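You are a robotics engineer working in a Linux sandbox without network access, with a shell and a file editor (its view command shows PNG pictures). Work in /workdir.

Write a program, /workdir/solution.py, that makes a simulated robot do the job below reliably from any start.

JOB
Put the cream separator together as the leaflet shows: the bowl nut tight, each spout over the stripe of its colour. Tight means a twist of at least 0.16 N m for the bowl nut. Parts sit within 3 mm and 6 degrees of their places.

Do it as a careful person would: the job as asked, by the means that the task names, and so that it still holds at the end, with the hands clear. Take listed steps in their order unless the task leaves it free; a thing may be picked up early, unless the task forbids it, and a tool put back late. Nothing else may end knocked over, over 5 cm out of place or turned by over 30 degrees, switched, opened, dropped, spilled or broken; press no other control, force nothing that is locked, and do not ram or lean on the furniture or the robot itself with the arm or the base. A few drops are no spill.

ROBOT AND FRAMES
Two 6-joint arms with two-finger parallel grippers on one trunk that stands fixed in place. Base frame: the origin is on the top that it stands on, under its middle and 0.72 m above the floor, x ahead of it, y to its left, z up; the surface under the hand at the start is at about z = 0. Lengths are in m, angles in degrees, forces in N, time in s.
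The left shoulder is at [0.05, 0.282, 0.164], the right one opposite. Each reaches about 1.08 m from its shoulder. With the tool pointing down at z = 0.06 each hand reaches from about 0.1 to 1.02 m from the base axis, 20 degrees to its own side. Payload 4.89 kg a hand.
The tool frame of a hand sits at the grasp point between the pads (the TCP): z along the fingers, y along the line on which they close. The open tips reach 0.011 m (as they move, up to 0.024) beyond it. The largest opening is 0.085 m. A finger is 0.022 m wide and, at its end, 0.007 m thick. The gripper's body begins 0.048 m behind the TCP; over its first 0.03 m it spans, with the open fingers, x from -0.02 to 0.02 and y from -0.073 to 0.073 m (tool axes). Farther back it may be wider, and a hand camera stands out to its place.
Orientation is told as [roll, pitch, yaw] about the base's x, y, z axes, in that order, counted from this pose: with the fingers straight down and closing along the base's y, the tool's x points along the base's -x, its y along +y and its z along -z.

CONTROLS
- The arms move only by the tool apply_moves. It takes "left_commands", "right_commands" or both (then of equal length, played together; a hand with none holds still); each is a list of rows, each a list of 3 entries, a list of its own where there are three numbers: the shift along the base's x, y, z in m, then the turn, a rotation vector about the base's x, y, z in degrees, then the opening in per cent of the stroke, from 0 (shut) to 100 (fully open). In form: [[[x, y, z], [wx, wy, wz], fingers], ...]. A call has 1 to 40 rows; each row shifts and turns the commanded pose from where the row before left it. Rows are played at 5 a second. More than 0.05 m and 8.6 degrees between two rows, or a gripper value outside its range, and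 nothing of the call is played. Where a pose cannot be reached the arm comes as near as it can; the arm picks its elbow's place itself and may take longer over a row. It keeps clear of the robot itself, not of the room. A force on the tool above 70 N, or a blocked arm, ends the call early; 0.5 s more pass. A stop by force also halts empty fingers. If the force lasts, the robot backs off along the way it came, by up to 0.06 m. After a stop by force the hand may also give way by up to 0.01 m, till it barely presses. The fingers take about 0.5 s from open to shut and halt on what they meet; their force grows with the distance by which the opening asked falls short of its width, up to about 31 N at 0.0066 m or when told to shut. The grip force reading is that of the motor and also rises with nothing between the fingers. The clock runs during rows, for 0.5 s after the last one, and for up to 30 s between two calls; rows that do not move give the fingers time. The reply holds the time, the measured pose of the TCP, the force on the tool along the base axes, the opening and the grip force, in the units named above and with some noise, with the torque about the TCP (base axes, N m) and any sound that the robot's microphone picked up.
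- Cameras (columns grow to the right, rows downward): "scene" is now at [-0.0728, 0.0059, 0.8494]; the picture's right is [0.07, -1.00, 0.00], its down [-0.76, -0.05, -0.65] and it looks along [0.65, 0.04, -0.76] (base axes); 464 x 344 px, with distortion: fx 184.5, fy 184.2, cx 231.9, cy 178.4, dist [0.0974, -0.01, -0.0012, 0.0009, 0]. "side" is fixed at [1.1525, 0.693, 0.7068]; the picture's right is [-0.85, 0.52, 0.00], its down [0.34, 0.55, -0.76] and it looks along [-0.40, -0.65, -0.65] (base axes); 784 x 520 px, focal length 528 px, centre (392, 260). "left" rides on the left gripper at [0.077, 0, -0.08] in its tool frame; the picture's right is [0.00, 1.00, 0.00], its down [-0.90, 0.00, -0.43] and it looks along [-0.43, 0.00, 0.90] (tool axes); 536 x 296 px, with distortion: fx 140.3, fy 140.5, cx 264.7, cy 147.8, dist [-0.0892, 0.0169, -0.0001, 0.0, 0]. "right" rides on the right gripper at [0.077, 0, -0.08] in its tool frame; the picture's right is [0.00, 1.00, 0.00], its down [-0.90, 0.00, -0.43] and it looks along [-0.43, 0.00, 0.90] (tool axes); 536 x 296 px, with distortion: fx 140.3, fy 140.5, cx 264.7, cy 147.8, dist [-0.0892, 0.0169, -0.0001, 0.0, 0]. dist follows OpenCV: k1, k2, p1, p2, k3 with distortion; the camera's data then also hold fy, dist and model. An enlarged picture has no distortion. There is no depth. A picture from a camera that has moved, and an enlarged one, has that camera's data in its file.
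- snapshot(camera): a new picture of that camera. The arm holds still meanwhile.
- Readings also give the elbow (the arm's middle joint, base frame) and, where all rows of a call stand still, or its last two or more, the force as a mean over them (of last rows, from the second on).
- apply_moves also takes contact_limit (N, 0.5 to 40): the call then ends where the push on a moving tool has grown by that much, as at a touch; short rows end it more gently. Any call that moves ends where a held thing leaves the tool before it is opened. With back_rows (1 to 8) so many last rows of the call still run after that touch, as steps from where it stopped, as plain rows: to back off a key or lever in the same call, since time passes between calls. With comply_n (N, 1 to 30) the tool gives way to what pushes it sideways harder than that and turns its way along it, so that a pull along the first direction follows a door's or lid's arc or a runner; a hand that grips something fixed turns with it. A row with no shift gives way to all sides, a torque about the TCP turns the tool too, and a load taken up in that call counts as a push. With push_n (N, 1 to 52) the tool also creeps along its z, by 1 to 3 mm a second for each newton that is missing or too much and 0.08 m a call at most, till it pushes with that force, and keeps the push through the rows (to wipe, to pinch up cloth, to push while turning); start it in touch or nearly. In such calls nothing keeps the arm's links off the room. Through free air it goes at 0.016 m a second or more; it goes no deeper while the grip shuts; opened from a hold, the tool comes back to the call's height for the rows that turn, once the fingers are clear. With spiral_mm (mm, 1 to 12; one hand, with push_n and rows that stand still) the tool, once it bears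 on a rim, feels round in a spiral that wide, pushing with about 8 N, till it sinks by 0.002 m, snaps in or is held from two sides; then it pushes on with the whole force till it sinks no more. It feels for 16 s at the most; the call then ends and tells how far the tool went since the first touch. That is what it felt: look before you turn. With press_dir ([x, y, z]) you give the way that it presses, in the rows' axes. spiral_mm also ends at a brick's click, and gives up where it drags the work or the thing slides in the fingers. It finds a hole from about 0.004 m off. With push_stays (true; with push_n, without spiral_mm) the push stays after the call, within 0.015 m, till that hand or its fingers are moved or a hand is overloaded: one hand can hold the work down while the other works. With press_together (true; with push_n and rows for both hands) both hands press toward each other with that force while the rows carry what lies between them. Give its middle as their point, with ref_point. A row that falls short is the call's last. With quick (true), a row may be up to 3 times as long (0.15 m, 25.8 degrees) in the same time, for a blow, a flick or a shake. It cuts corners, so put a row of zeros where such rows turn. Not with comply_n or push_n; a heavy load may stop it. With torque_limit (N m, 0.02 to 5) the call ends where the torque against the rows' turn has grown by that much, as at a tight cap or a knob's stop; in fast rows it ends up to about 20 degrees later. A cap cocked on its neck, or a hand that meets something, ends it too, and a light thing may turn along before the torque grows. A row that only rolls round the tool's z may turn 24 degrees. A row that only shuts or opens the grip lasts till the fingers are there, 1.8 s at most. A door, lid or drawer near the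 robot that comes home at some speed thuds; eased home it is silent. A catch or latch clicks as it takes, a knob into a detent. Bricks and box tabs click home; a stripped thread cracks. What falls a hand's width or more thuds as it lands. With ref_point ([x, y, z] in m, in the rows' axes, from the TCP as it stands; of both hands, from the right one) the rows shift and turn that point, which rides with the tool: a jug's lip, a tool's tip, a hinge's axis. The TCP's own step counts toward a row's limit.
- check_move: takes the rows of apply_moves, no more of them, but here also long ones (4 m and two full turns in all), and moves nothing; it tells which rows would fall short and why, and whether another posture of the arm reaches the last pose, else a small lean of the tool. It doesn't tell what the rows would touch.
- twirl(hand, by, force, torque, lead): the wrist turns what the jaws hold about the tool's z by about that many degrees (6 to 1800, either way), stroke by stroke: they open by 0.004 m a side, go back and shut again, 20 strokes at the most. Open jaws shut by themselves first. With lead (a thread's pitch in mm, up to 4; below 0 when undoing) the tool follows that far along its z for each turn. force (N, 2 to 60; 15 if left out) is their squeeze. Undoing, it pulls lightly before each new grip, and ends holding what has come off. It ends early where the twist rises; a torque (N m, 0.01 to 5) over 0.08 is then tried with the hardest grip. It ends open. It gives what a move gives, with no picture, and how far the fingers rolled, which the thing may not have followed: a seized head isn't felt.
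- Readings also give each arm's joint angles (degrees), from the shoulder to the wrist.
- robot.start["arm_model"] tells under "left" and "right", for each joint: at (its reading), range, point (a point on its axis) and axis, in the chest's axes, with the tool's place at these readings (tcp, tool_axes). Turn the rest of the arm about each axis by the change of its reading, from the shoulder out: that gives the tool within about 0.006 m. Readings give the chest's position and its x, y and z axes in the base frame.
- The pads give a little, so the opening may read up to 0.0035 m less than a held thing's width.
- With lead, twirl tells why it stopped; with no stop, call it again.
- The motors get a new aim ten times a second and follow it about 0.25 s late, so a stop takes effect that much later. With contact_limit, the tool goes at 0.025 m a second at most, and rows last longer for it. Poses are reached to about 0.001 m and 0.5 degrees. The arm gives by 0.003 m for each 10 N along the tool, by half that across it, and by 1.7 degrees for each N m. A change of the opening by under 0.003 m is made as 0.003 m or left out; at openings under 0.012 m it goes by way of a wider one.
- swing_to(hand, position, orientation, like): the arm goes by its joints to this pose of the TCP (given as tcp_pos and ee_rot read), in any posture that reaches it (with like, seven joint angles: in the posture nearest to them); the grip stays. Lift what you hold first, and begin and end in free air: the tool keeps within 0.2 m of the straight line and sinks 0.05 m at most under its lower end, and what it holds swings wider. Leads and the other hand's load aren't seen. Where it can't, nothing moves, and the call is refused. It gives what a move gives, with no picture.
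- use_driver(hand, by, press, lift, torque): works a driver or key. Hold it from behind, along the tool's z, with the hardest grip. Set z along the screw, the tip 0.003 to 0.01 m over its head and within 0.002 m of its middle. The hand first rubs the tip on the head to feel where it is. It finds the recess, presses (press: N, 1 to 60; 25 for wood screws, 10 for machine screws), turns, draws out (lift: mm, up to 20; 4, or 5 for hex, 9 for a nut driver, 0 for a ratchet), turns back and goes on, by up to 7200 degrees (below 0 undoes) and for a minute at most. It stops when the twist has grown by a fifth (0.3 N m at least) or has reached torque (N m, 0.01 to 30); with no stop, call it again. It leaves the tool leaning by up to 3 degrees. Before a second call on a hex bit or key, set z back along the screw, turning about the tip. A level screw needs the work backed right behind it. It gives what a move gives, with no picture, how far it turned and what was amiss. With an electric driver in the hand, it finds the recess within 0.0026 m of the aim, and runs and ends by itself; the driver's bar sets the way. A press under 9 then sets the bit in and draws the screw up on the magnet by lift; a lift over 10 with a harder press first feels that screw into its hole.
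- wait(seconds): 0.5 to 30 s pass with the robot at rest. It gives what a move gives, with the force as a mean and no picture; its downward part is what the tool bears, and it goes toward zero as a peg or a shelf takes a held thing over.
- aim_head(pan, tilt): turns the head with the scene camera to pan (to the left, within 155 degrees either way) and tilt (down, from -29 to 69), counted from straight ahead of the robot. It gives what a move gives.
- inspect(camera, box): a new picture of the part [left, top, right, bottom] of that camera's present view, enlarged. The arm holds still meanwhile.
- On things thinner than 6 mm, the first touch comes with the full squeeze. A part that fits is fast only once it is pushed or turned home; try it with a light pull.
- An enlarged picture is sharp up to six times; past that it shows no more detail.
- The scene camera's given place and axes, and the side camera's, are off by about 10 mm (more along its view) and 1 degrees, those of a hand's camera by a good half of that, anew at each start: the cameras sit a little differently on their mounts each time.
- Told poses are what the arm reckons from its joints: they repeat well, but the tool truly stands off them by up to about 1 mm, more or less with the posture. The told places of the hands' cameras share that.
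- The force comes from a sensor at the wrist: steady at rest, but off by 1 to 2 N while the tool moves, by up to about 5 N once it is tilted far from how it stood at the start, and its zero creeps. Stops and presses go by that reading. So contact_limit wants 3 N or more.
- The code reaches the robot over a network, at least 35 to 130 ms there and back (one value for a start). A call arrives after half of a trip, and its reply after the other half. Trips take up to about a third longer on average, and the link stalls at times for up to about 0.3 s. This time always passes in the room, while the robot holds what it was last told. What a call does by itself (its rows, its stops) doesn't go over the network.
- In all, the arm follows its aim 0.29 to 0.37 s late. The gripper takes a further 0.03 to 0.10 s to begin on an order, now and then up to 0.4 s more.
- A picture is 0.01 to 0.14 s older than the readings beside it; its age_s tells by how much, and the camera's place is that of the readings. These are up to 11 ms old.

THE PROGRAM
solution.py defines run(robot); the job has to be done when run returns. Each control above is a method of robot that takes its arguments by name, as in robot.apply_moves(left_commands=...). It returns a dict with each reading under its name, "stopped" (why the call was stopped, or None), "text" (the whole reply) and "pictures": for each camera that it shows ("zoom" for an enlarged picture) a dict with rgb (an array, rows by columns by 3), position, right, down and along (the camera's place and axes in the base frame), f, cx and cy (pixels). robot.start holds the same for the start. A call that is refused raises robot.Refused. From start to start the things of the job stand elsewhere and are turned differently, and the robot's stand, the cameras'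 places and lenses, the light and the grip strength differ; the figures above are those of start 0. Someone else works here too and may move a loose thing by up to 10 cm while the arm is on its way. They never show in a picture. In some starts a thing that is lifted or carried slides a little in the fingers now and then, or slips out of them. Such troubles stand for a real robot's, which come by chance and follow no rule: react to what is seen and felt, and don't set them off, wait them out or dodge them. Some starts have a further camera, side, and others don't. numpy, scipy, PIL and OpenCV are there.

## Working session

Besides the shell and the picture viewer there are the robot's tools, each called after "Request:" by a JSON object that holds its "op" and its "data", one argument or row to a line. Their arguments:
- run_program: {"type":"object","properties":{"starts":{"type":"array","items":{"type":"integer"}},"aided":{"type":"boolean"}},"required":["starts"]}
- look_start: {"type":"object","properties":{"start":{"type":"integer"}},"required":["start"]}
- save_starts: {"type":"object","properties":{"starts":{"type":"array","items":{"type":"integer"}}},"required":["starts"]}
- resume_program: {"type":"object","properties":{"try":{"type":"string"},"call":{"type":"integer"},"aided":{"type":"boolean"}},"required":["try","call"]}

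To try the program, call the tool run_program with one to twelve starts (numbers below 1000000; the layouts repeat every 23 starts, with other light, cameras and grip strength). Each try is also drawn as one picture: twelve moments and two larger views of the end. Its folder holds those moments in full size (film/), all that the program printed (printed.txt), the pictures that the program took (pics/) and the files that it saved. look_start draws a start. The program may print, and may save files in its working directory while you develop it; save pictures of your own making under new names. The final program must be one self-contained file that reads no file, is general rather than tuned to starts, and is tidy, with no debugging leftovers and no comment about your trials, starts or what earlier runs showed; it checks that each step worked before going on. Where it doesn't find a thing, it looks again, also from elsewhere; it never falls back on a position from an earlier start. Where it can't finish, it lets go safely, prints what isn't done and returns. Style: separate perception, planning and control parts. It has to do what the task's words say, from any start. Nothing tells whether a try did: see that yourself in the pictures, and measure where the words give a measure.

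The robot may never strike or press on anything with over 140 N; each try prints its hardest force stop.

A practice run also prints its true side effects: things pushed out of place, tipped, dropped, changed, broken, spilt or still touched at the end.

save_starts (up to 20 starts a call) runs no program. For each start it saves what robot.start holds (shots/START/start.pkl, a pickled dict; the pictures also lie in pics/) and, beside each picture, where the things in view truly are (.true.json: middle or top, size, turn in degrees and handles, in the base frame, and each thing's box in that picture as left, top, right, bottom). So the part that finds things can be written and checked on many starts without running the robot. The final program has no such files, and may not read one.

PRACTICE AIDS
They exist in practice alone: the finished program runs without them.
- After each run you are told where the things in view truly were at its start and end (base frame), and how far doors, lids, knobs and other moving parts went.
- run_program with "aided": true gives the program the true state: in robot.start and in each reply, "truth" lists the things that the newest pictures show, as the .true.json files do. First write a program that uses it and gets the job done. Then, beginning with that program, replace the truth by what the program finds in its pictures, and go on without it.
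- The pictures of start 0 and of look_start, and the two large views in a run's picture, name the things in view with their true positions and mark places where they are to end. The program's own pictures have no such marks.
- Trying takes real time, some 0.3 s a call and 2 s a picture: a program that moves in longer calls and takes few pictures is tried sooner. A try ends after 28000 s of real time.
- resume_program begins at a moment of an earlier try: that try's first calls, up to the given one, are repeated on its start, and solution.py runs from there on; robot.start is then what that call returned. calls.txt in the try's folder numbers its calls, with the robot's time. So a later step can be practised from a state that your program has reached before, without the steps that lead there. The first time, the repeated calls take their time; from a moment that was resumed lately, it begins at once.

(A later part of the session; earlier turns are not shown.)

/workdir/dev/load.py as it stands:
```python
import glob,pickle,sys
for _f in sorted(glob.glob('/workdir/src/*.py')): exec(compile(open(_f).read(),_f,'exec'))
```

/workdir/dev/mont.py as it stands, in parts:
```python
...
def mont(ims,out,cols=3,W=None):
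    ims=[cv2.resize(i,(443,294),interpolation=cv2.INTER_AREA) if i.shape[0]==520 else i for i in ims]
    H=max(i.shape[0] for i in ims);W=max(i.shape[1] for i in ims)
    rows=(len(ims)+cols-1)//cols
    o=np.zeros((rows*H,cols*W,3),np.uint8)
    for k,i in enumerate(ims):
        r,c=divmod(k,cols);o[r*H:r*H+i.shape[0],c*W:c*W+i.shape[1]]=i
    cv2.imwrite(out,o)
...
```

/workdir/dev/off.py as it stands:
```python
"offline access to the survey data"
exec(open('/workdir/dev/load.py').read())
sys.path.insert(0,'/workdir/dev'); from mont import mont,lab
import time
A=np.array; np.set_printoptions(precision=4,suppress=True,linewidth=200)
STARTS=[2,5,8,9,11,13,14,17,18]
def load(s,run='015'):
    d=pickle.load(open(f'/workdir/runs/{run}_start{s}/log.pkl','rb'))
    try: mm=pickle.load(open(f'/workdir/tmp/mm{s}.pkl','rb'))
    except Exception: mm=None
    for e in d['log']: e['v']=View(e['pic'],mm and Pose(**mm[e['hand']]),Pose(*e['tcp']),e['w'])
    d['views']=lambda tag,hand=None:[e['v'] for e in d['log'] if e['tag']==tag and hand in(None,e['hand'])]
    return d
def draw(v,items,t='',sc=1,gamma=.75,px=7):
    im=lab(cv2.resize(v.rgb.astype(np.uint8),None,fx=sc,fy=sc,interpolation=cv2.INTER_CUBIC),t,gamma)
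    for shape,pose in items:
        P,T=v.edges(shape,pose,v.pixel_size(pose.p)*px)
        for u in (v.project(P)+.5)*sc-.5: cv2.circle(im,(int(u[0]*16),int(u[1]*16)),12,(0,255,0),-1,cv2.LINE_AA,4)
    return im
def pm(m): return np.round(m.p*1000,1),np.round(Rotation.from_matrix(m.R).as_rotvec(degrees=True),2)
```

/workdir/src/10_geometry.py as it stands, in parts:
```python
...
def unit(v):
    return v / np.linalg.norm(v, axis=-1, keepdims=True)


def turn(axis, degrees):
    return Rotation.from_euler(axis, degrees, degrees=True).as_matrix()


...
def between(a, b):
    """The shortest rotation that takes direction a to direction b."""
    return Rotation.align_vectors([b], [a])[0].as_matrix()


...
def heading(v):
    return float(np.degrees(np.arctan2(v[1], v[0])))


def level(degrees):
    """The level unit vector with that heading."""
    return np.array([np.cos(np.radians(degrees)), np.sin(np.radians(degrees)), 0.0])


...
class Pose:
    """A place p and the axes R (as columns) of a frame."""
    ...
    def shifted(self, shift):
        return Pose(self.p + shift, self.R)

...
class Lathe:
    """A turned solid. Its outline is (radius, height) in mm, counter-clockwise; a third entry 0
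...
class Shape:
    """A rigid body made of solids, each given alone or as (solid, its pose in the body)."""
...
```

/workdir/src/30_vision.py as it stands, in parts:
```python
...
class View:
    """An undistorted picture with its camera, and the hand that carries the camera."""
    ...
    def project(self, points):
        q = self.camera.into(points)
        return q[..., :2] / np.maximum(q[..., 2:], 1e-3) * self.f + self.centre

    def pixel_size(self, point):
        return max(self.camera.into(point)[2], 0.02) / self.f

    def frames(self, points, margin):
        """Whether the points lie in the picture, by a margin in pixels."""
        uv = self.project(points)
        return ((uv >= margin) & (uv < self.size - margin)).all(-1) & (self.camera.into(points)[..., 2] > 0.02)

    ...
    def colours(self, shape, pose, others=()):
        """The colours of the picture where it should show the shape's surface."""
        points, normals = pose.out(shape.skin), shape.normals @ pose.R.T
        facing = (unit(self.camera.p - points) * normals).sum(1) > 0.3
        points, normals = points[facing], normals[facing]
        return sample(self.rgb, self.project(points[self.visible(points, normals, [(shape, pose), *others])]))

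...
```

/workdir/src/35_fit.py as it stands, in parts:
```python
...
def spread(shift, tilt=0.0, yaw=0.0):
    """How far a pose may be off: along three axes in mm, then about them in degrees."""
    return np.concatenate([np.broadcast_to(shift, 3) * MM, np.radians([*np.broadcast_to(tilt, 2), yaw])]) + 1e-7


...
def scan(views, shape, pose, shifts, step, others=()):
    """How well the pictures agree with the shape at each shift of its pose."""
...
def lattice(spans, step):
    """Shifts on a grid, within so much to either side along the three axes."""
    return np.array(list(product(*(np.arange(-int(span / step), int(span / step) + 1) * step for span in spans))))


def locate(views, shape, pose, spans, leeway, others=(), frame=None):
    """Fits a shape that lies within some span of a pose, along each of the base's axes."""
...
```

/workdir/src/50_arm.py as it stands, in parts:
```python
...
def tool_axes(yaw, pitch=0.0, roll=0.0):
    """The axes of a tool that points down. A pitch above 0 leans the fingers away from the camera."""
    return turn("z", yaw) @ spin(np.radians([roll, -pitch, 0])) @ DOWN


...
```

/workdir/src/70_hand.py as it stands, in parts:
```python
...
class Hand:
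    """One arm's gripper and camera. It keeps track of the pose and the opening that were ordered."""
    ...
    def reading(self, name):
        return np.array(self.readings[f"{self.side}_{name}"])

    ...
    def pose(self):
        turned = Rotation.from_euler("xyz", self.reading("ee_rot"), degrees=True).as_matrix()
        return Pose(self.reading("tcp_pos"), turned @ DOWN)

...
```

```bash
cd /workdir && (python3 tmp/q2.py 2 5 8 9 11 > tmp/o1.txt & python3 tmp/q2.py 13 14 17 18 > tmp/o2.txt; wait); cat > tmp/q3.py <<'E'
exec(open('/workdir/dev/off.py').read())
def body(s): return Shape(s.pieces[0])
K=dict(base=(BASE,.01,1),tank=(TANK,.01,1),blue=(body(MILK_SPOUT),.01,1),yellow=(body(CREAM_SPOUT),.01,1),chamber=(CHAMBER,.01,1),float=(FLOAT,.01,1),foot=(FOOT,.01,1),hood=(HOOD,.01,1),ring=(RING,.022,1),disc=(DISC,.022,8),green=(TOP_CONE,.022,1),dist=(DISTRIBUTOR,.01,1),holder=(HOLDER,.01,1),nut=(NUT,.01,1))
C={**pickle.load(open('tmp/cand2.pkl','rb')),**pickle.load(open('tmp/cand13.pkl','rb'))}
D={s:load(s) for s in STARTS}; W={}
for n,(sh,z,c) in K.items():
    row=[];sup=[];cols=[]
    for s in STARTS:
        d=D[s]; cand=C[s,n]; G=d['B']+[.03,-.195,.012]
        if n=='green': cand=[(G,0)]
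        if n=='disc': cand=[x for x in cand if gap(x[0],G)>.02 and x[0][0]>G[0]-.01]
        W[s,n]=[x[0] for x in cand[:c]]; sup.append(f'{cand[c-1][1]:.2f}/{cand[c][1] if len(cand)>c else 0:.2f}')
        for p in W[s,n]:
            col=np.vstack([v.colours(sh,Pose(p)) for v in d['views']('survey') if v.frames(p,-15)]); l=np.log(col+8)
            cols.append(np.median(np.c_[l[:,0]-l[:,1],l[:,2]-l[:,1],l[:,1]],0))
    cols=A(cols); print(f'{n:8s}',' '.join(sup)); print('      r/g',np.round(np.percentile(cols[:,0],[0,50,100]),2),'b/g',np.round(np.percentile(cols[:,1],[0,50,100]),2),'g',np.round(np.exp(np.percentile(cols[:,2],[0,50,100]))))
pickle.dump(W,open('tmp/where.pkl','wb'))
cols=[]
for s in STARTS:
    for h in('left','right'):
        l=np.log(np.vstack([v.rgb[::8,::8].reshape(-1,3) for v in D[s]['views']('cal',h)])+8); cols.append(np.median(np.c_[l[:,0]-l[:,1],l[:,2]-l[:,1],l[:,1]],0))
print(np.round(A(cols)[:,:2].T,2))
E
python3 tmp/q3.py
```

```text
base     0.49/0.19 0.49/0.19 0.58/0.22 0.47/0.13 0.46/0.23 0.52/0.17 0.65/0.24 0.43/0.20 0.41/0.15
      r/g [0.26 0.43 0.58] b/g [-0.15 -0.14 -0.08] g [35. 49. 79.]
tank     0.45/0.12 0.71/0.15 0.81/0.15 0.50/0.19 0.63/0.13 0.70/0.19 0.65/0.19 0.60/0.11 0.56/0.12
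      r/g [0.   0.06 0.15] b/g [-0.11 -0.05 -0.01] g [ 51.  65. 108.]
blue     0.63/0.17 0.68/0.20 0.61/0.23 0.34/0.21 0.49/0.26 0.53/0.19 0.59/0.25 0.58/0.20 0.35/0.24
      r/g [-0.19 -0.12 -0.06] b/g [0.05 0.08 0.17] g [ 39.  56. 104.]
yellow   0.48/0.21 0.72/0.21 0.76/0.27 0.53/0.26 0.55/0.22 0.62/0.19 0.43/0.22 0.53/0.23 0.42/0.21
      r/g [0.23 0.26 0.32] b/g [-0.72 -0.69 -0.51] g [49. 62. 92.]
chamber  0.35/0.31 0.54/0.34 0.59/0.29 0.48/0.28 0.42/0.32 0.38/0.26 0.57/0.34 0.47/0.28 0.45/0.29
      r/g [0.03 0.08 0.13] b/g [-0.16 -0.1  -0.06] g [ 62.  90. 123.]
float    0.46/0.29 0.48/0.26 0.57/0.28 0.48/0.23 0.41/0.23 0.47/0.32 0.58/0.22 0.46/0.29 0.47/0.24
      r/g [0.08 0.14 0.18] b/g [-0.18 -0.14 -0.1 ] g [ 60.  74. 102.]
foot     0.53/0.46 0.55/0.46 0.52/0.48 0.58/0.42 0.57/0.43 0.44/0.42 0.52/0.40 0.62/0.42 0.58/0.42
      r/g [0.05 0.11 0.35] b/g [-0.23 -0.14 -0.09] g [44. 68. 73.]
hood     0.62/0.23 0.63/0.21 0.56/0.26 0.68/0.30 0.66/0.22 0.51/0.24 0.58/0.26 0.67/0.24 0.66/0.19
      r/g [0.07 0.12 0.2 ] b/g [-0.19 -0.15 -0.11] g [49. 70. 79.]
ring     0.72/0.47 0.67/0.48 0.67/0.56 0.75/0.47 0.71/0.57 0.66/0.43 0.71/0.54 0.80/0.32 0.72/0.57
      r/g [0.58 0.7  0.73] b/g [-0.3  -0.23 -0.15] g [36. 45. 51.]
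disc     0.45/0.19 0.71/0.28 0.58/0.24 0.67/0.26 0.71/0.25 0.38/0.21 0.60/0.21 0.76/0.22 0.54/0.26
      r/g [0.01 0.1  0.19] b/g [-0.15 -0.09 -0.04] g [ 58.  89. 134.]
green    0.00/0.00 0.00/0.00 0.00/0.00 0.00/0.00 0.00/0.00 0.00/0.00 0.00/0.00 0.00/0.00 0.00/0.00
      r/g [-0.26 -0.23 -0.13] b/g [-0.43 -0.35 -0.28] g [38. 50. 57.]
dist     0.44/0.29 0.56/0.29 0.52/0.24 0.62/0.27 0.38/0.25 0.37/0.26 0.52/0.24 0.66/0.28 0.50/0.25
      r/g [0.27 0.37 0.43] b/g [-0.73 -0.57 -0.4 ] g [ 39.  50. 108.]
holder   0.37/0.26 0.47/0.27 0.55/0.30 0.38/0.24 0.56/0.32 0.50/0.32 0.60/0.33 0.42/0.33 0.42/0.28
      r/g [0.15 0.22 0.38] b/g [-0.28 -0.14 -0.06] g [ 30.  39. 131.]
nut      0.44/0.30 0.59/0.32 0.53/0.34 0.63/0.35 0.47/0.32 0.47/0.37 0.65/0.35 0.73/0.37 0.53/0.36
      r/g [0.27 0.34 0.4 ] b/g [-0.65 -0.57 -0.44] g [ 47.  53. 105.]
[[ 0.28  0.29  0.26  0.25  0.18  0.2   0.35  0.24  0.23  0.28  0.25  0.29  0.16  0.2   0.26  0.27  0.2   0.14]
 [-0.29 -0.33 -0.29 -0.29 -0.11 -0.15 -0.33 -0.27 -0.22 -0.22 -0.25 -0.27 -0.17 -0.23 -0.32 -0.34 -0.17 -0.16]]
```

```bash
cd /workdir && cat > tmp/q4.py <<'E'
exec(open('/workdir/dev/off.py').read())
D={s:load(s) for s in STARTS}
def crop(v,c,r,n=260):
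    uv=v.project(A(c)); m=r/v.pixel_size(A(c)); M=A([[n/(2*m),0,n/2-uv[0]*n/(2*m)],[0,n/(2*m),n/2-uv[1]*n/(2*m)]])
    return cv2.warpAffine(v.rgb.astype(np.uint8),M,(n,n),flags=cv2.INTER_CUBIC)
ims=[]
for s in STARTS:
    d=D[s]; t=[t for t in d['start'] if t['name']=='tap stopper'][0]; c=A(t['centre']); print(s,t['centre'],t['yaw'],t['tilt'],t['foot_top_z'],'rel base',np.round(c-d['B'],3))
    V=sorted([e['v'] for e in d['log'] if e['v'].frames(c,25)],key=lambda v:v.pixel_size(c))
    for v in V[:2]: ims.append(lab(crop(v,c,.07),f'{s} {v.pixel_size(c)*1000:.1f}',.7))
mont(ims,'tmp/a.png',6)
mont([lab(D[s]['views'](t)[0].rgb.astype(np.uint8),s,.7) for t,ss in (('dasher',(2,9,13,17,11,8)),('leaf',(2,9,11))) for s in ss],'tmp/b.png',3)
E
python3 tmp/q4.py
```

```text
2 [0.589, 0.157, 0.017] 112.0 81 [0.0, 0.035] rel base [-0.132  0.268  0.007]
5 [0.573, 0.186, 0.015] 129.0 75 [-0.009, 0.038] rel base [-0.148  0.246  0.005]
8 [0.554, 0.07, 0.009] -4.0 84 [-0.011, 0.028] rel base [-0.167  0.131 -0.001]
9 [0.662, -0.15, 0.019] -171.0 84 [0.004, 0.034] rel base [-0.109  0.061  0.009]
11 [0.592, -0.007, 0.019] -31.0 84 [0.004, 0.034] rel base [-0.129  0.103  0.009]
13 [0.537, 0.03, 0.042] -133.0 0 [0.0, 0.083] rel base [-0.184  0.04   0.032]
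14 [0.573, 0.022, 0.015] 140.0 75 [-0.009, 0.038] rel base [-0.148  0.132  0.005]
17 [0.575, 0.097, 0.015] -138.0 96 [-0.005, 0.035] rel base [-0.146  0.258  0.005]
18 [0.687, -0.067, 0.019] 60.0 84 [0.004, 0.034] rel base [-0.084  0.144  0.009]
```

View /workdir/tmp/a.png

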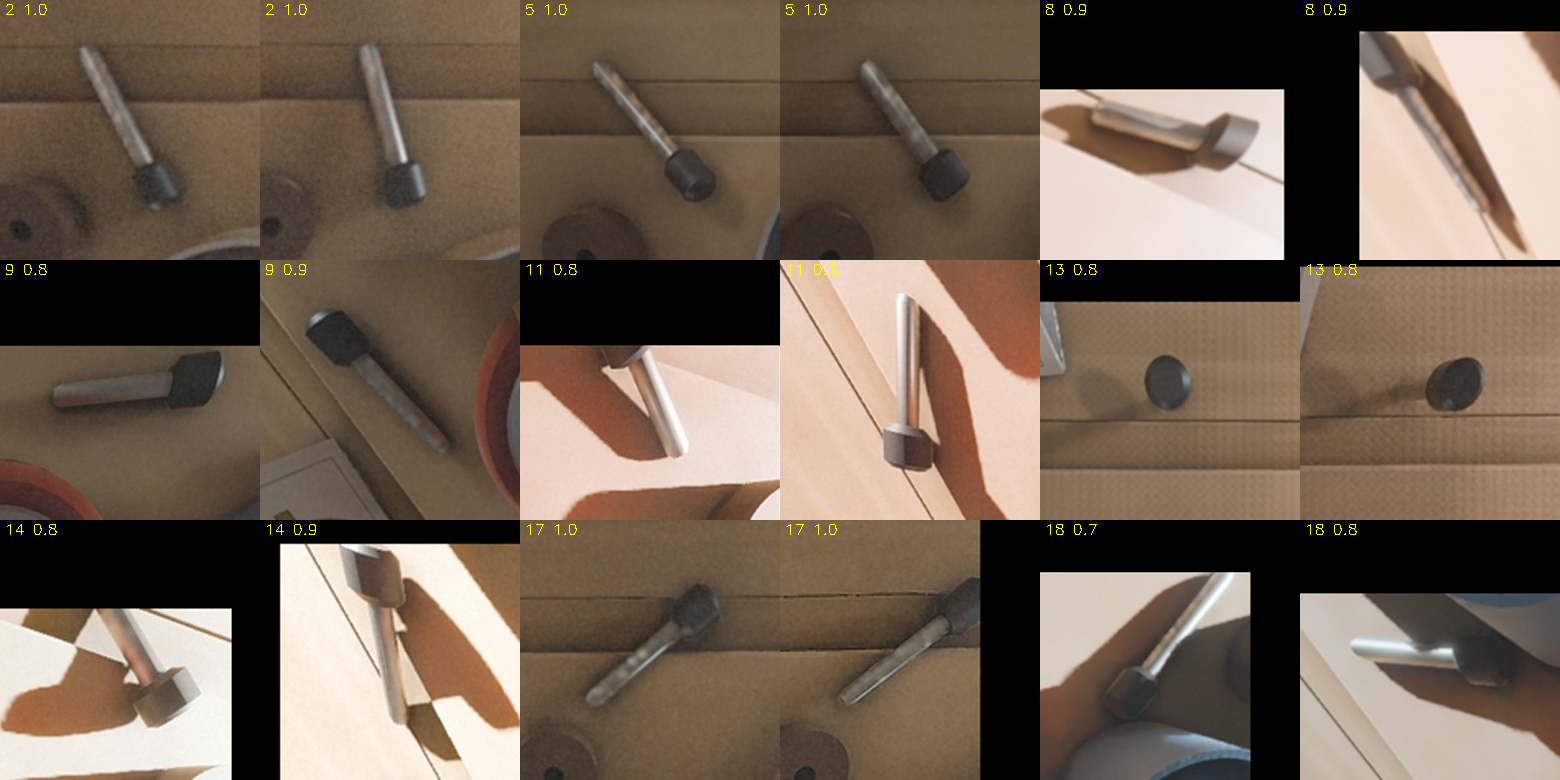

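View /workdir/tmp/b.png

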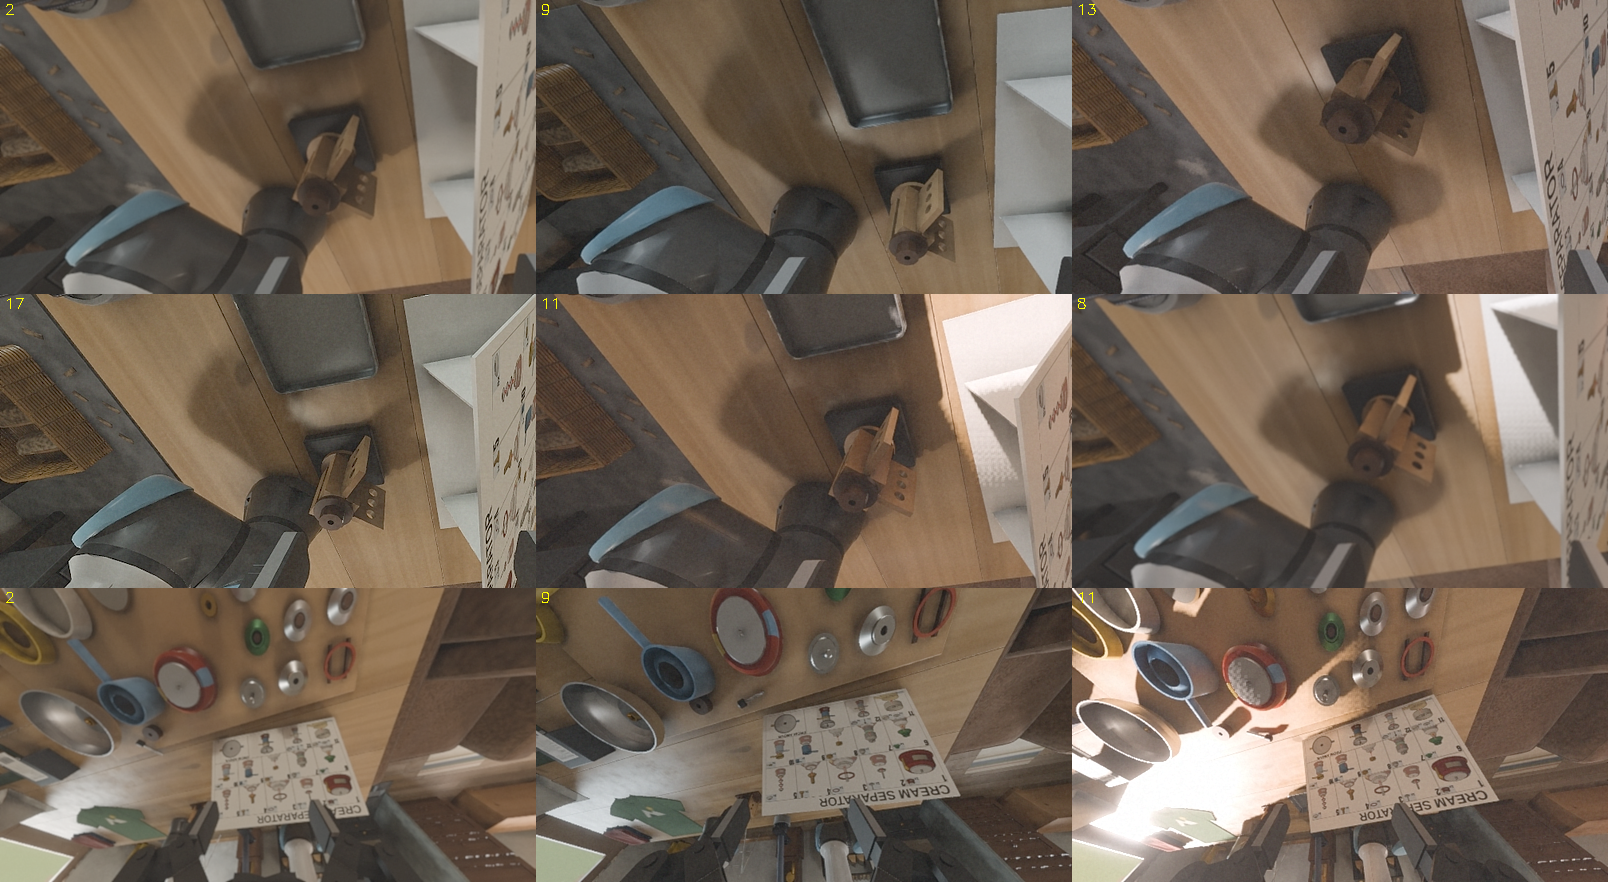

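```bash
cd /workdir && cat > tmp/q5.py <<'E'
exec(open('/workdir/dev/off.py').read())
D={s:load(s) for s in STARTS}
def ray(v,u): return v.camera.p, unit(v.camera.R@np.r_[(A(u)-v.centre)/v.f,1])
def tri(obs,tag):
    M=np.zeros((3,3));b=np.zeros(3)
    for s,u in obs.items():
        p,dd=ray(D[s]['views'](tag)[0],u); p=p-D[s]['B']*[1,1,0]; Q=np.eye(3)-np.outer(dd,dd); M+=Q; b+=Q@p
    return np.linalg.solve(M,b)
h=tri({2:(315,207),9:(372,258),13:(271,130),17:(331,228),11:(318,209),8:(293,174)},'dasher'); print('hole',h)
print('blade1 top',tri({2:(355,150),9:(406,203),13:(329,43),17:(368,172),11:(360,145),8:(342,95)},'dasher')-h*[1,1,0])
print('blade2 top',tri({2:(373,218),9:(413,259),13:(341,155),17:(383,234),11:(376,222),8:(352,190)},'dasher')-h*[1,1,0])
DASHER=Shape(Lathe([(0,0),(24,0,0),(24,14),(24,22),(22,22,0),(22,140,0),(24,140,0),(24,146),(15,146,0),(15,h[2]*1000),(3.5,h[2]*1000),(3.5,140,0),(0,140)]))
ims=[]
for s in (2,9,13,17,11,8):
    v=D[s]['views']('dasher')[0]; c=D[s]['B']*[1,1,0]+h*[1,1,0]
    im=draw(v,[(DASHER,Pose(c))],s,3,.6,5); u=(v.project(c+UP*.1)*3).astype(int); ims.append(im[max(0,u[1]-230):u[1]+230,u[0]-230:u[0]+270])
mont(ims,'tmp/a.png',3)
for s in STARTS:
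    v=D[s]['views']('leaf')[0]; p=Pose(D[s]['B']+[-.171,-.255,-.01],turn('y',-30))
    f=locate([v],LEAFLET,p,(.05,.05,0),spread((10,10,1),2,3)); print(s,f.pose.p-D[s]['B']*[1,1,0],round(f.pose.tilt,1),round(f.pose.yaw,1),round(f.support,2))
E
python3 tmp/q5.py
```

```text
hole [-0.515  -0.1703  0.1585]
blade1 top [0.0669 0.0629 0.1328]
blade2 top [ 0.0493 -0.0658  0.1176]
2 [-0.1961 -0.2314  0.0021] 28.7 -6.6 0.43
5 [-0.1872 -0.2156  0.0036] 31.2 -3.4 0.69
8 [-0.1692 -0.2456  0.0018] 31.1 -3.0 0.43
9 [-0.1949 -0.2425  0.0012] 28.7 -1.2 0.25
11 [-0.1784 -0.2311  0.0008] 29.3 3.6 0.63
13 [-0.1919 -0.2408  0.0022] 31.7 -1.7 0.42
14 [-0.2116 -0.2828  0.003 ] 28.8 -7.0 0.36
17 [-0.187  -0.2664  0.005 ] 30.4 -1.1 0.41
18 [-0.2099 -0.2485  0.0024] 29.1 2.4 0.37
```

View /workdir/tmp/a.png

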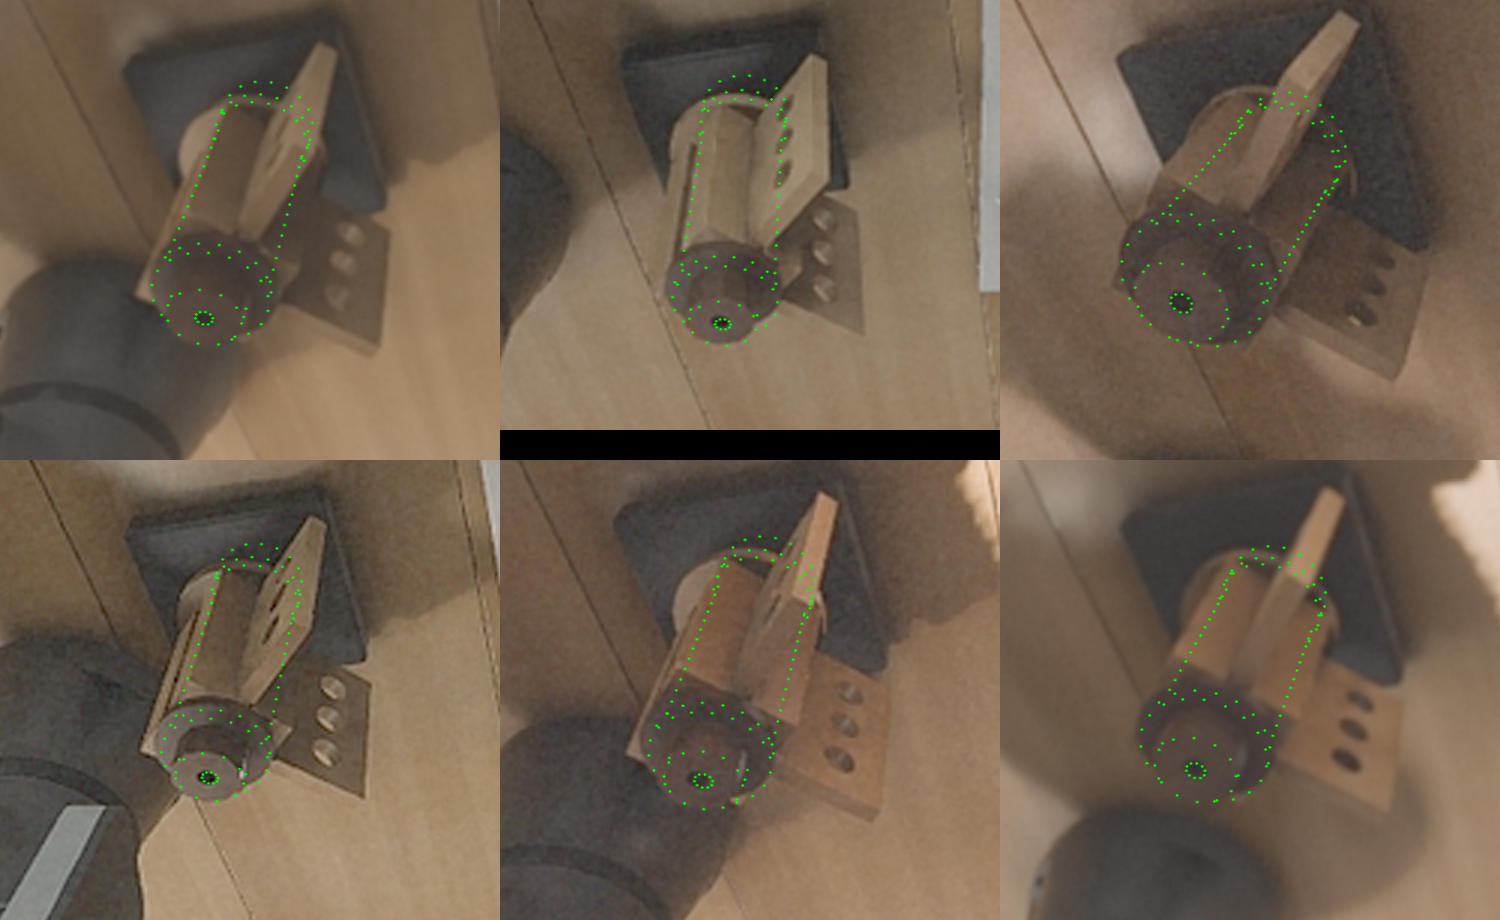

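```bash
cd /workdir && cat > solution.py <<'E'
exec(open('/workdir/dev/exp.py').read())
import os,time
def run(robot):
    rd=dict(robot.start); lo=robot
    L,R=Hand(lo,'left',rd),Hand(lo,'right',rd)
    tr=[t for t in rd['truth'] if t['name']=='green top cone']
    B=A(tr[0]['centre'])*[1,1,0]+[-.030,.195,.01]; H=B*[1,1,0]+[-.515,-.170,0]
    L.go(Pose((.5,.4,.39),L.pose.R)); R.go(Pose([*R.pose.p[:2],.39],R.pose.R))
    root=R.arm.root
    def at(b,far,z,pitch): 
        Rr=tool_axes(b,pitch); return Pose(root*[1,1,0]+level(b)*far+level(b+90)*.134+UP*z,Rr)
    for far,z,pitch in ((.45,.36,0),(.62,.2,0),(.75,.16,0),(.87,.16,15),(.95,.16,25)):
        R.go(at(3,.6,.38,0)); R.go(at(3,far,max(z,.25),pitch),at(3,far,z,pitch))
        for b in np.arange(0,-30,-1.):
            R.go(at(b,far,z,pitch),rest=1)
            if 'leant' in rd['text']:
                q=H-root; print(far,'contact',R.reading('joint angles')[:2],'along',round(q@level(b),4),'side',round(q@level(b+90),4),rd['text'].split('leant')[1][:30].split('\n')[0]); break
        else: print(far,'free',R.reading('joint angles')[:2])
        R.go(at(3,far,z,pitch),at(3,far,max(z,.25),pitch))
E
cat > tmp/q6.py <<'E'
exec(open('/workdir/dev/off.py').read())
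ims=[]
for s in STARTS:
    d=load(s); v=d['views']('leaf')[0]; t=time.time()
    best=[]
    for yaw in range(-12,13,4):
        p=Pose((.55,-.35,0),turn('z',yaw)@turn('y',-30)); sh=lattice((.12,.25,0),.005); sc=scan([v],LEAFLET,p,sh,.005); best.append((sc.max(),p.shifted(sh[sc.argmax()])))
    p=max(best,key=lambda b:b[0])[1]
    f=fit([v],LEAFLET,p,spread((10,10,1),1,3)); print(s,f.pose.p-d['B']*[1,1,0],round(f.pose.tilt,1),round(f.pose.yaw,1),round(f.support,2),round(time.time()-t,1))
    ims.append(draw(v,[(LEAFLET,f.pose)],s,1,.7,5))
mont(ims,'tmp/a.png',3)
E
python3 tmp/q6.py
```

```text
2 [-0.1908 -0.1687  0.0067] 30.1 -3.9 0.83 0.1
5 [-0.1871 -0.2152  0.0046] 30.9 -2.7 0.7 0.1
8 [-0.169  -0.1855  0.0025] 31.3 -1.0 0.67 0.1
9 [-0.1837 -0.1523  0.0024] 29.7 -5.7 0.65 0.1
11 [-0.1782 -0.2286  0.0042] 30.1 2.7 0.7 0.1
13 [-0.1793 -0.235   0.0033] 31.5 3.1 0.65 0.1
14 [-0.1982 -0.1477  0.0057] 30.4 -5.4 0.76 0.1
17 [-0.1872 -0.1634  0.0054] 30.0 0.1 0.84 0.1
18 [-0.189  -0.1688  0.003 ] 29.9 -6.0 0.61 0.1
```

View /workdir/tmp/a.png

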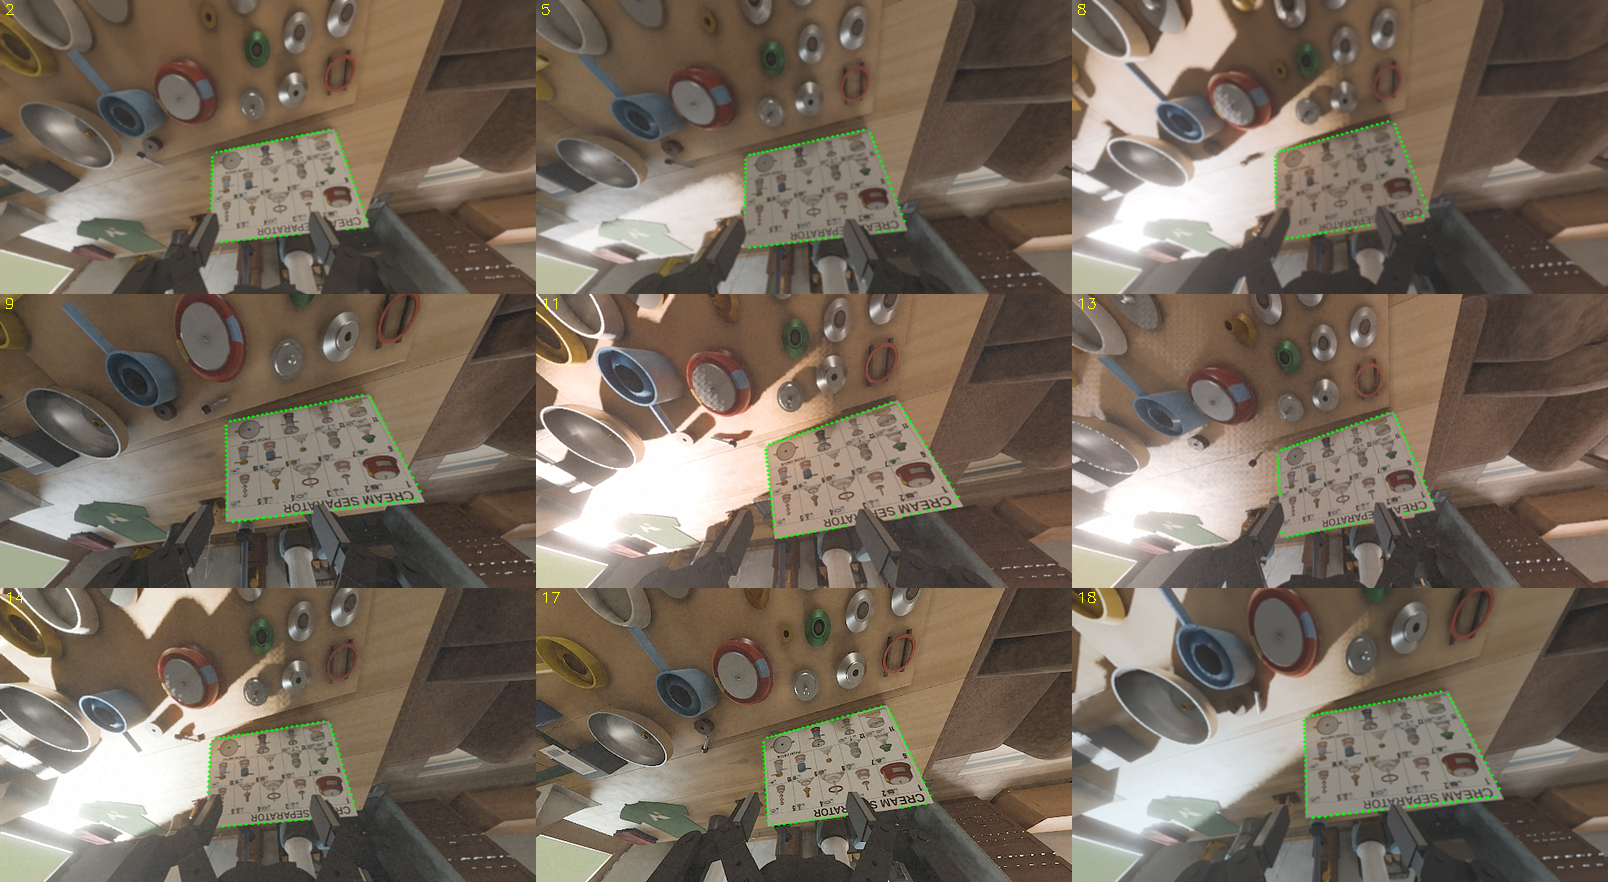

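Request:
{"op": "run_program", "data": {
  "starts": [4,17],
  "aided": true
}}

```text
start 4: the program ran to its end; ended at 102 s after 85 calls; force stops 0; side effects: none; picture: runs/016_start4/film.png
truly, at the start (base frame, m): bowl foot middle [0.651, -0.26, 0.058], turned 90.0 degrees; brass distributor middle [0.844, -0.141, 0.039], turned 164.0 degrees; cone disc middle [0.921, -0.485, 0.03], turned 90.0 degrees; cone disc middle [0.921, -0.395, 0.03], turned 90.0 degrees; rubber ring middle [0.656, -0.485, 0.025], turned 90.0 degrees; cone disc middle [0.921, -0.305, 0.03], turned 90.0 degrees; cone disc middle [0.836, -0.485, 0.03], turned 90.0 degrees; cone disc middle [0.836, -0.395, 0.03], turned 90.0 degrees; bowl hood middle [0.656, -0.37, 0.042], turned 90.0 degrees; cone disc middle [0.836, -0.305, 0.03], turned 90.0 degrees; cone disc middle [0.751, -0.485, 0.03], turned 90.0 degrees; cone disc middle [0.751, -0.395, 0.03], turned 90.0 degrees; milk tank middle [0.708, 0.309, 0.05], turned 95.0 degrees; green top cone middle [0.751, -0.305, 0.036], turned 90.0 degrees; blue milk spout middle [0.761, 0.039, 0.053], turned 0.0 degrees; tap stopper middle [0.604, 0.035, 0.019], turned -129.0 degrees
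truly, at the end (base frame, m): bowl foot middle [0.651, -0.26, 0.058], turned 90.0 degrees; brass distributor middle [0.844, -0.141, 0.039], turned 164.0 degrees; cone disc middle [0.921, -0.485, 0.03], turned 90.0 degrees; cone disc middle [0.921, -0.395, 0.03], turned 90.0 degrees; rubber ring middle [0.656, -0.485, 0.025], turned 90.0 degrees; cone disc middle [0.921, -0.305, 0.03], turned 90.0 degrees; cone disc middle [0.836, -0.485, 0.03], turned 90.0 degrees; cone disc middle [0.836, -0.395, 0.03], turned 90.0 degrees; bowl hood middle [0.656, -0.37, 0.042], turned 90.0 degrees; cone disc middle [0.836, -0.305, 0.03], turned 90.0 degrees; cone disc middle [0.751, -0.485, 0.03], turned 90.0 degrees; cone disc middle [0.751, -0.395, 0.03], turned 90.0 degrees; milk tank middle [0.708, 0.309, 0.05], turned 95.0 degrees; green top cone middle [0.751, -0.305, 0.036], turned 90.0 degrees; blue milk spout middle [0.761, 0.039, 0.053], turned 0.0 degrees; tap stopper middle [0.604, 0.035, 0.019], turned -129.0 degrees
0.45 contact [-13.1  -5.7] along 0.1107 side 0.1694  on something, up to 10 N
0.62 contact [-15.   20.3] along 0.1048 side 0.1731  on something, up to 17 N
0.75 contact [-14.6  39.1] along 0.1048 side 0.1731  on something, up to 71 N
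0.87 contact [-11.8  49.7] along 0.1137 side 0.1674  on something, up to 82 N
0.95 contact [-6.  59.7] along 0.1306 side 0.1546  on something, up to 12 N

start 17: the program ran to its end; ended at 141 s after 111 calls; force stops 0; side effects: none; picture: runs/016_start17/film.png
truly, at the start (base frame, m): bowl foot middle [0.655, -0.303, 0.058], turned 59.0 degrees; brass distributor middle [0.84, -0.249, 0.039], turned -152.0 degrees; cone disc middle [0.921, -0.536, 0.03], turned 90.0 degrees; cone disc middle [0.921, -0.446, 0.03], turned 90.0 degrees; rubber ring middle [0.656, -0.536, 0.025], turned 90.0 degrees; cone disc middle [0.921, -0.356, 0.03], turned 90.0 degrees; cone disc middle [0.836, -0.536, 0.03], turned 90.0 degrees; cone disc middle [0.836, -0.446, 0.03], turned 90.0 degrees; bowl hood middle [0.656, -0.421, 0.042], turned 90.0 degrees; cone disc middle [0.836, -0.356, 0.03], turned 90.0 degrees; cone disc middle [0.751, -0.536, 0.03], turned 90.0 degrees; cone disc middle [0.751, -0.446, 0.03], turned 90.0 degrees; milk tank middle [0.665, 0.246, 0.05], turned -16.0 degrees; green top cone middle [0.751, -0.356, 0.036], turned 90.0 degrees; blue milk spout middle [0.76, -0.011, 0.053], turned 0.0 degrees; tap stopper middle [0.575, 0.097, 0.015], turned -138.0 degrees
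truly, at the end (base frame, m): bowl foot middle [0.655, -0.303, 0.058], turned 59.0 degrees; brass distributor middle [0.84, -0.249, 0.039], turned -152.0 degrees; cone disc middle [0.921, -0.536, 0.03], turned 90.0 degrees; cone disc middle [0.921, -0.446, 0.03], turned 90.0 degrees; rubber ring middle [0.656, -0.536, 0.025], turned 90.0 degrees; cone disc middle [0.921, -0.356, 0.03], turned 90.0 degrees; cone disc middle [0.836, -0.536, 0.03], turned 90.0 degrees; cone disc middle [0.836, -0.446, 0.03], turned 90.0 degrees; bowl hood middle [0.656, -0.421, 0.042], turned 90.0 degrees; cone disc middle [0.836, -0.356, 0.03], turned 90.0 degrees; cone disc middle [0.751, -0.536, 0.03], turned 90.0 degrees; cone disc middle [0.751, -0.446, 0.03], turned 90.0 degrees; milk tank middle [0.665, 0.246, 0.05], turned -16.0 degrees; green top cone middle [0.751, -0.356, 0.036], turned 90.0 degrees; blue milk spout middle [0.76, -0.011, 0.053], turned 0.0 degrees; tap stopper middle [0.575, 0.097, 0.015], turned -138.0 degrees
0.45 contact [-17.9  -5.7] along 0.1114 side 0.1298  on something, up to 41 N
0.62 contact [-20.   20.3] along 0.1068 side 0.1336  on something, up to 55 N
0.75 contact [-19.9  39.2] along 0.1068 side 0.1336  on something, up to 47 N
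0.87 contact [-15.9  50. ] along 0.1159 side 0.1258  on something, up to 43 N
0.95 contact [-12.7  59.7] along 0.1223 side 0.1196  on something, up to 80 N
```

```bash
cd /workdir
cat > tmp/q7.py <<'E'
exec(open('/workdir/dev/off.py').read())
mm=pickle.load(open('tmp/mm0.pkl','rb'))
def L(run):
    l=pickle.load(open(f'runs/{run}_start0/log.pkl','rb'))
    for e in l:
        if e['hand']!='side': e['v']=View(e['pic'],Pose(**mm[e['hand']]),Pose(*e['tcp']),e.get('w',.085))
    return l
l=L('012'); V=[e['v'] for e in l if e['tag']=='stopper' and e['hand']!='side']
R=between(UP,level(-18)*np.cos(.15)+UP*.15); p=Pose(A([.571,.088,.015])-R[:,2]*.0415,R)
f=locate(V[:3],STOPPER,p,(.01,.01,.004),spread(5,10,10)); print(f.pose.p,f.pose.tilt,f.support)
ims=[draw(v,[(STOPPER,f.pose)],'',1,.6,9) for v in V[:3]]
D={s:load(s) for s in (5,13,17)}; W=pickle.load(open('tmp/where.pkl','rb'))
def crop(v,items,c,r):
    sc=150/(r/v.pixel_size(c)); im=draw(v,items,'',sc,.6,4); u=((v.project(c)+.5)*sc).astype(int); im=cv2.copyMakeBorder(im,300,300,300,300,0); return im[u[1]+153:u[1]+447,u[0]+32:u[0]+568]
for n,sh in(('blue',MILK_SPOUT),('yellow',CREAM_SPOUT)):
  for s in D:
    V=D[s]['views']('survey'); p=W[s,n][0]; V=[v for v in V if v.frames(p,-15)]; tube=Shape(sh.pieces[1])
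    ys=np.arange(0,360,2.); sc=[scan(V,tube,Pose(p,turn('z',y)),np.zeros((1,3)),.003,[(Shape(sh.pieces[0]),Pose(p))])[0] for y in ys]
    f=fit(V,sh,Pose(p,turn('z',ys[np.argmax(sc)])),spread((2,2,.1),0,3)); print(n,s,round(f.pose.yaw,1),round(max(sc),2),round(np.sort(sc)[-8],2),round(f.support,2))
    if s!=13: c=f.pose.out([.05,0,.04]); ims.append(crop(min([v for v in V if v.frames(c,30)],key=lambda v:v.pixel_size(c)),[(sh,f.pose)],c,.085))
for s in (5,17):
    c=W[s,'ring'][0]; V=[v for v in D[s]['views']('survey') if v.frames(c,30)]; ims.append(crop(V[0],[(RAILS,Pose(c-UP*.012))],c,.055))
mont(ims,'tmp/a.png',3)
E
python3 tmp/q7.py
```

```text
[0.5315 0.1004 0.0082] 79.97125712461114 0.3575326900655435
blue 5 -0.3 0.33 0.04 0.66
blue 13 -0.9 0.38 0.06 0.55
blue 17 0.1 0.39 0.02 0.57
yellow 5 -88.8 0.46 0.08 0.72
yellow 13 79.4 0.54 0.1 0.67
yellow 17 78.5 0.46 0.06 0.54
```

View /workdir/tmp/a.png

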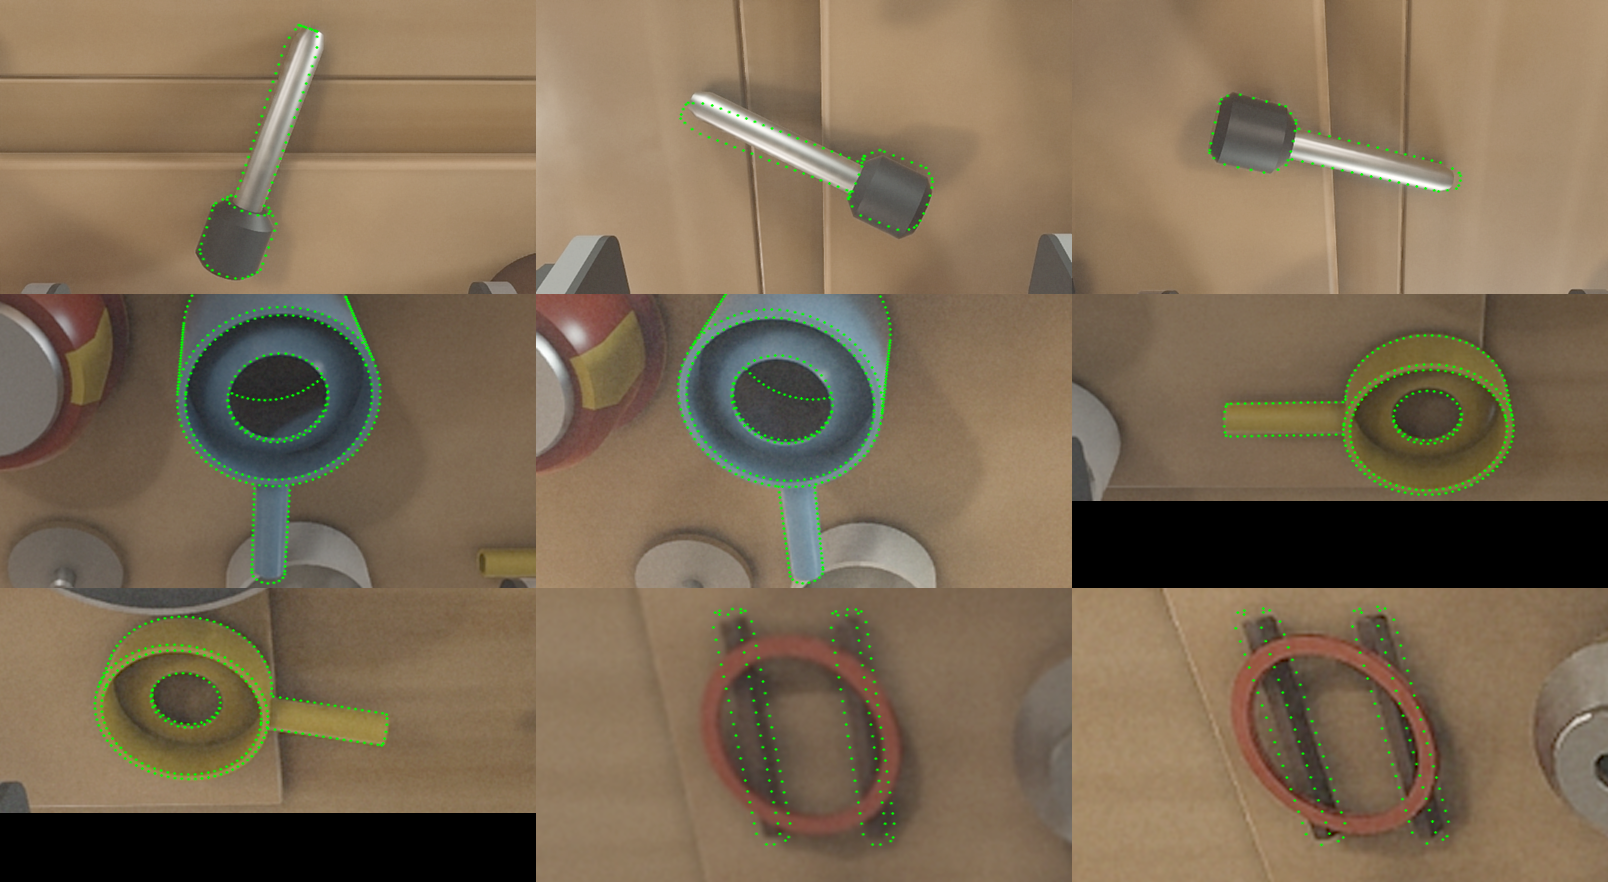

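```bash
cd /workdir && cat > tmp/q7.py <<'E'
exec(open('/workdir/dev/off.py').read())
mm=pickle.load(open('tmp/mm0.pkl','rb'))
def L(run):
    l=pickle.load(open(f'runs/{run}_start0/log.pkl','rb'))
    for e in l:
        if e['hand']!='side': e['v']=View(e['pic'],Pose(**mm[e['hand']]),Pose(*e['tcp']),e.get('w',.085))
    return l
l=L('012'); V=[e['v'] for e in l if e['tag']=='stopper' and e['hand']!='side']
t=[t for t in __import__('json').load(open('shots/0/pics/000_side.true.json'))['things'] if 'stopper' in t['name']][0]; print(t)
S=Shape(Lathe([(0, 0), (3, 0), (4.7, 5, 0), (4.7, 60, 0), (8, 60), (11, 63.5, 0), (11, 80), (8, 83), (0, 83)]),spacing=.003)
R=between(UP,level(t['yaw']+90)*np.sin(np.radians(t['tilt']))+UP*np.cos(np.radians(t['tilt']))); p=Pose(A(t['centre'])-R[:,2]*.0415,R)
f=fit(V[:3],S,p,spread(2,2,2),spans=(8,6,4,3,3,2,2)); print(p.p,f.pose.p,f.pose.tilt,heading(f.pose.axis),f.support)
ims=[]
for v in V[:3]:
    im=draw(v,[(S,f.pose)],'',2.2,.6,9); u=(v.project(f.pose.out(S.middle))*2.2).astype(int); ims.append(im[max(0,u[1]-320):u[1]+320,max(0,u[0]-290):u[0]+290])
mont(ims,'tmp/a.png',3)
mont([lab(v.rgb.astype(np.uint8),i,.7) for i,v in enumerate(V[3:])],'tmp/b.png',3)
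E
python3 tmp/q7.py
```

```text
{'name': 'tap stopper', 'centre': [0.571, 0.088, 0.015], 'size': [0.022, 0.022, 0.083], 'yaw': 72.0, 'tilt': 75, 'foot_top_z': [-0.009, 0.038], 'box': [458, 248, 498, 260]}
[0.6091 0.0756 0.0043] [0.6087 0.0764 0.0035] 73.68259382748606 162.73838034553643 0.19541228809286745
```

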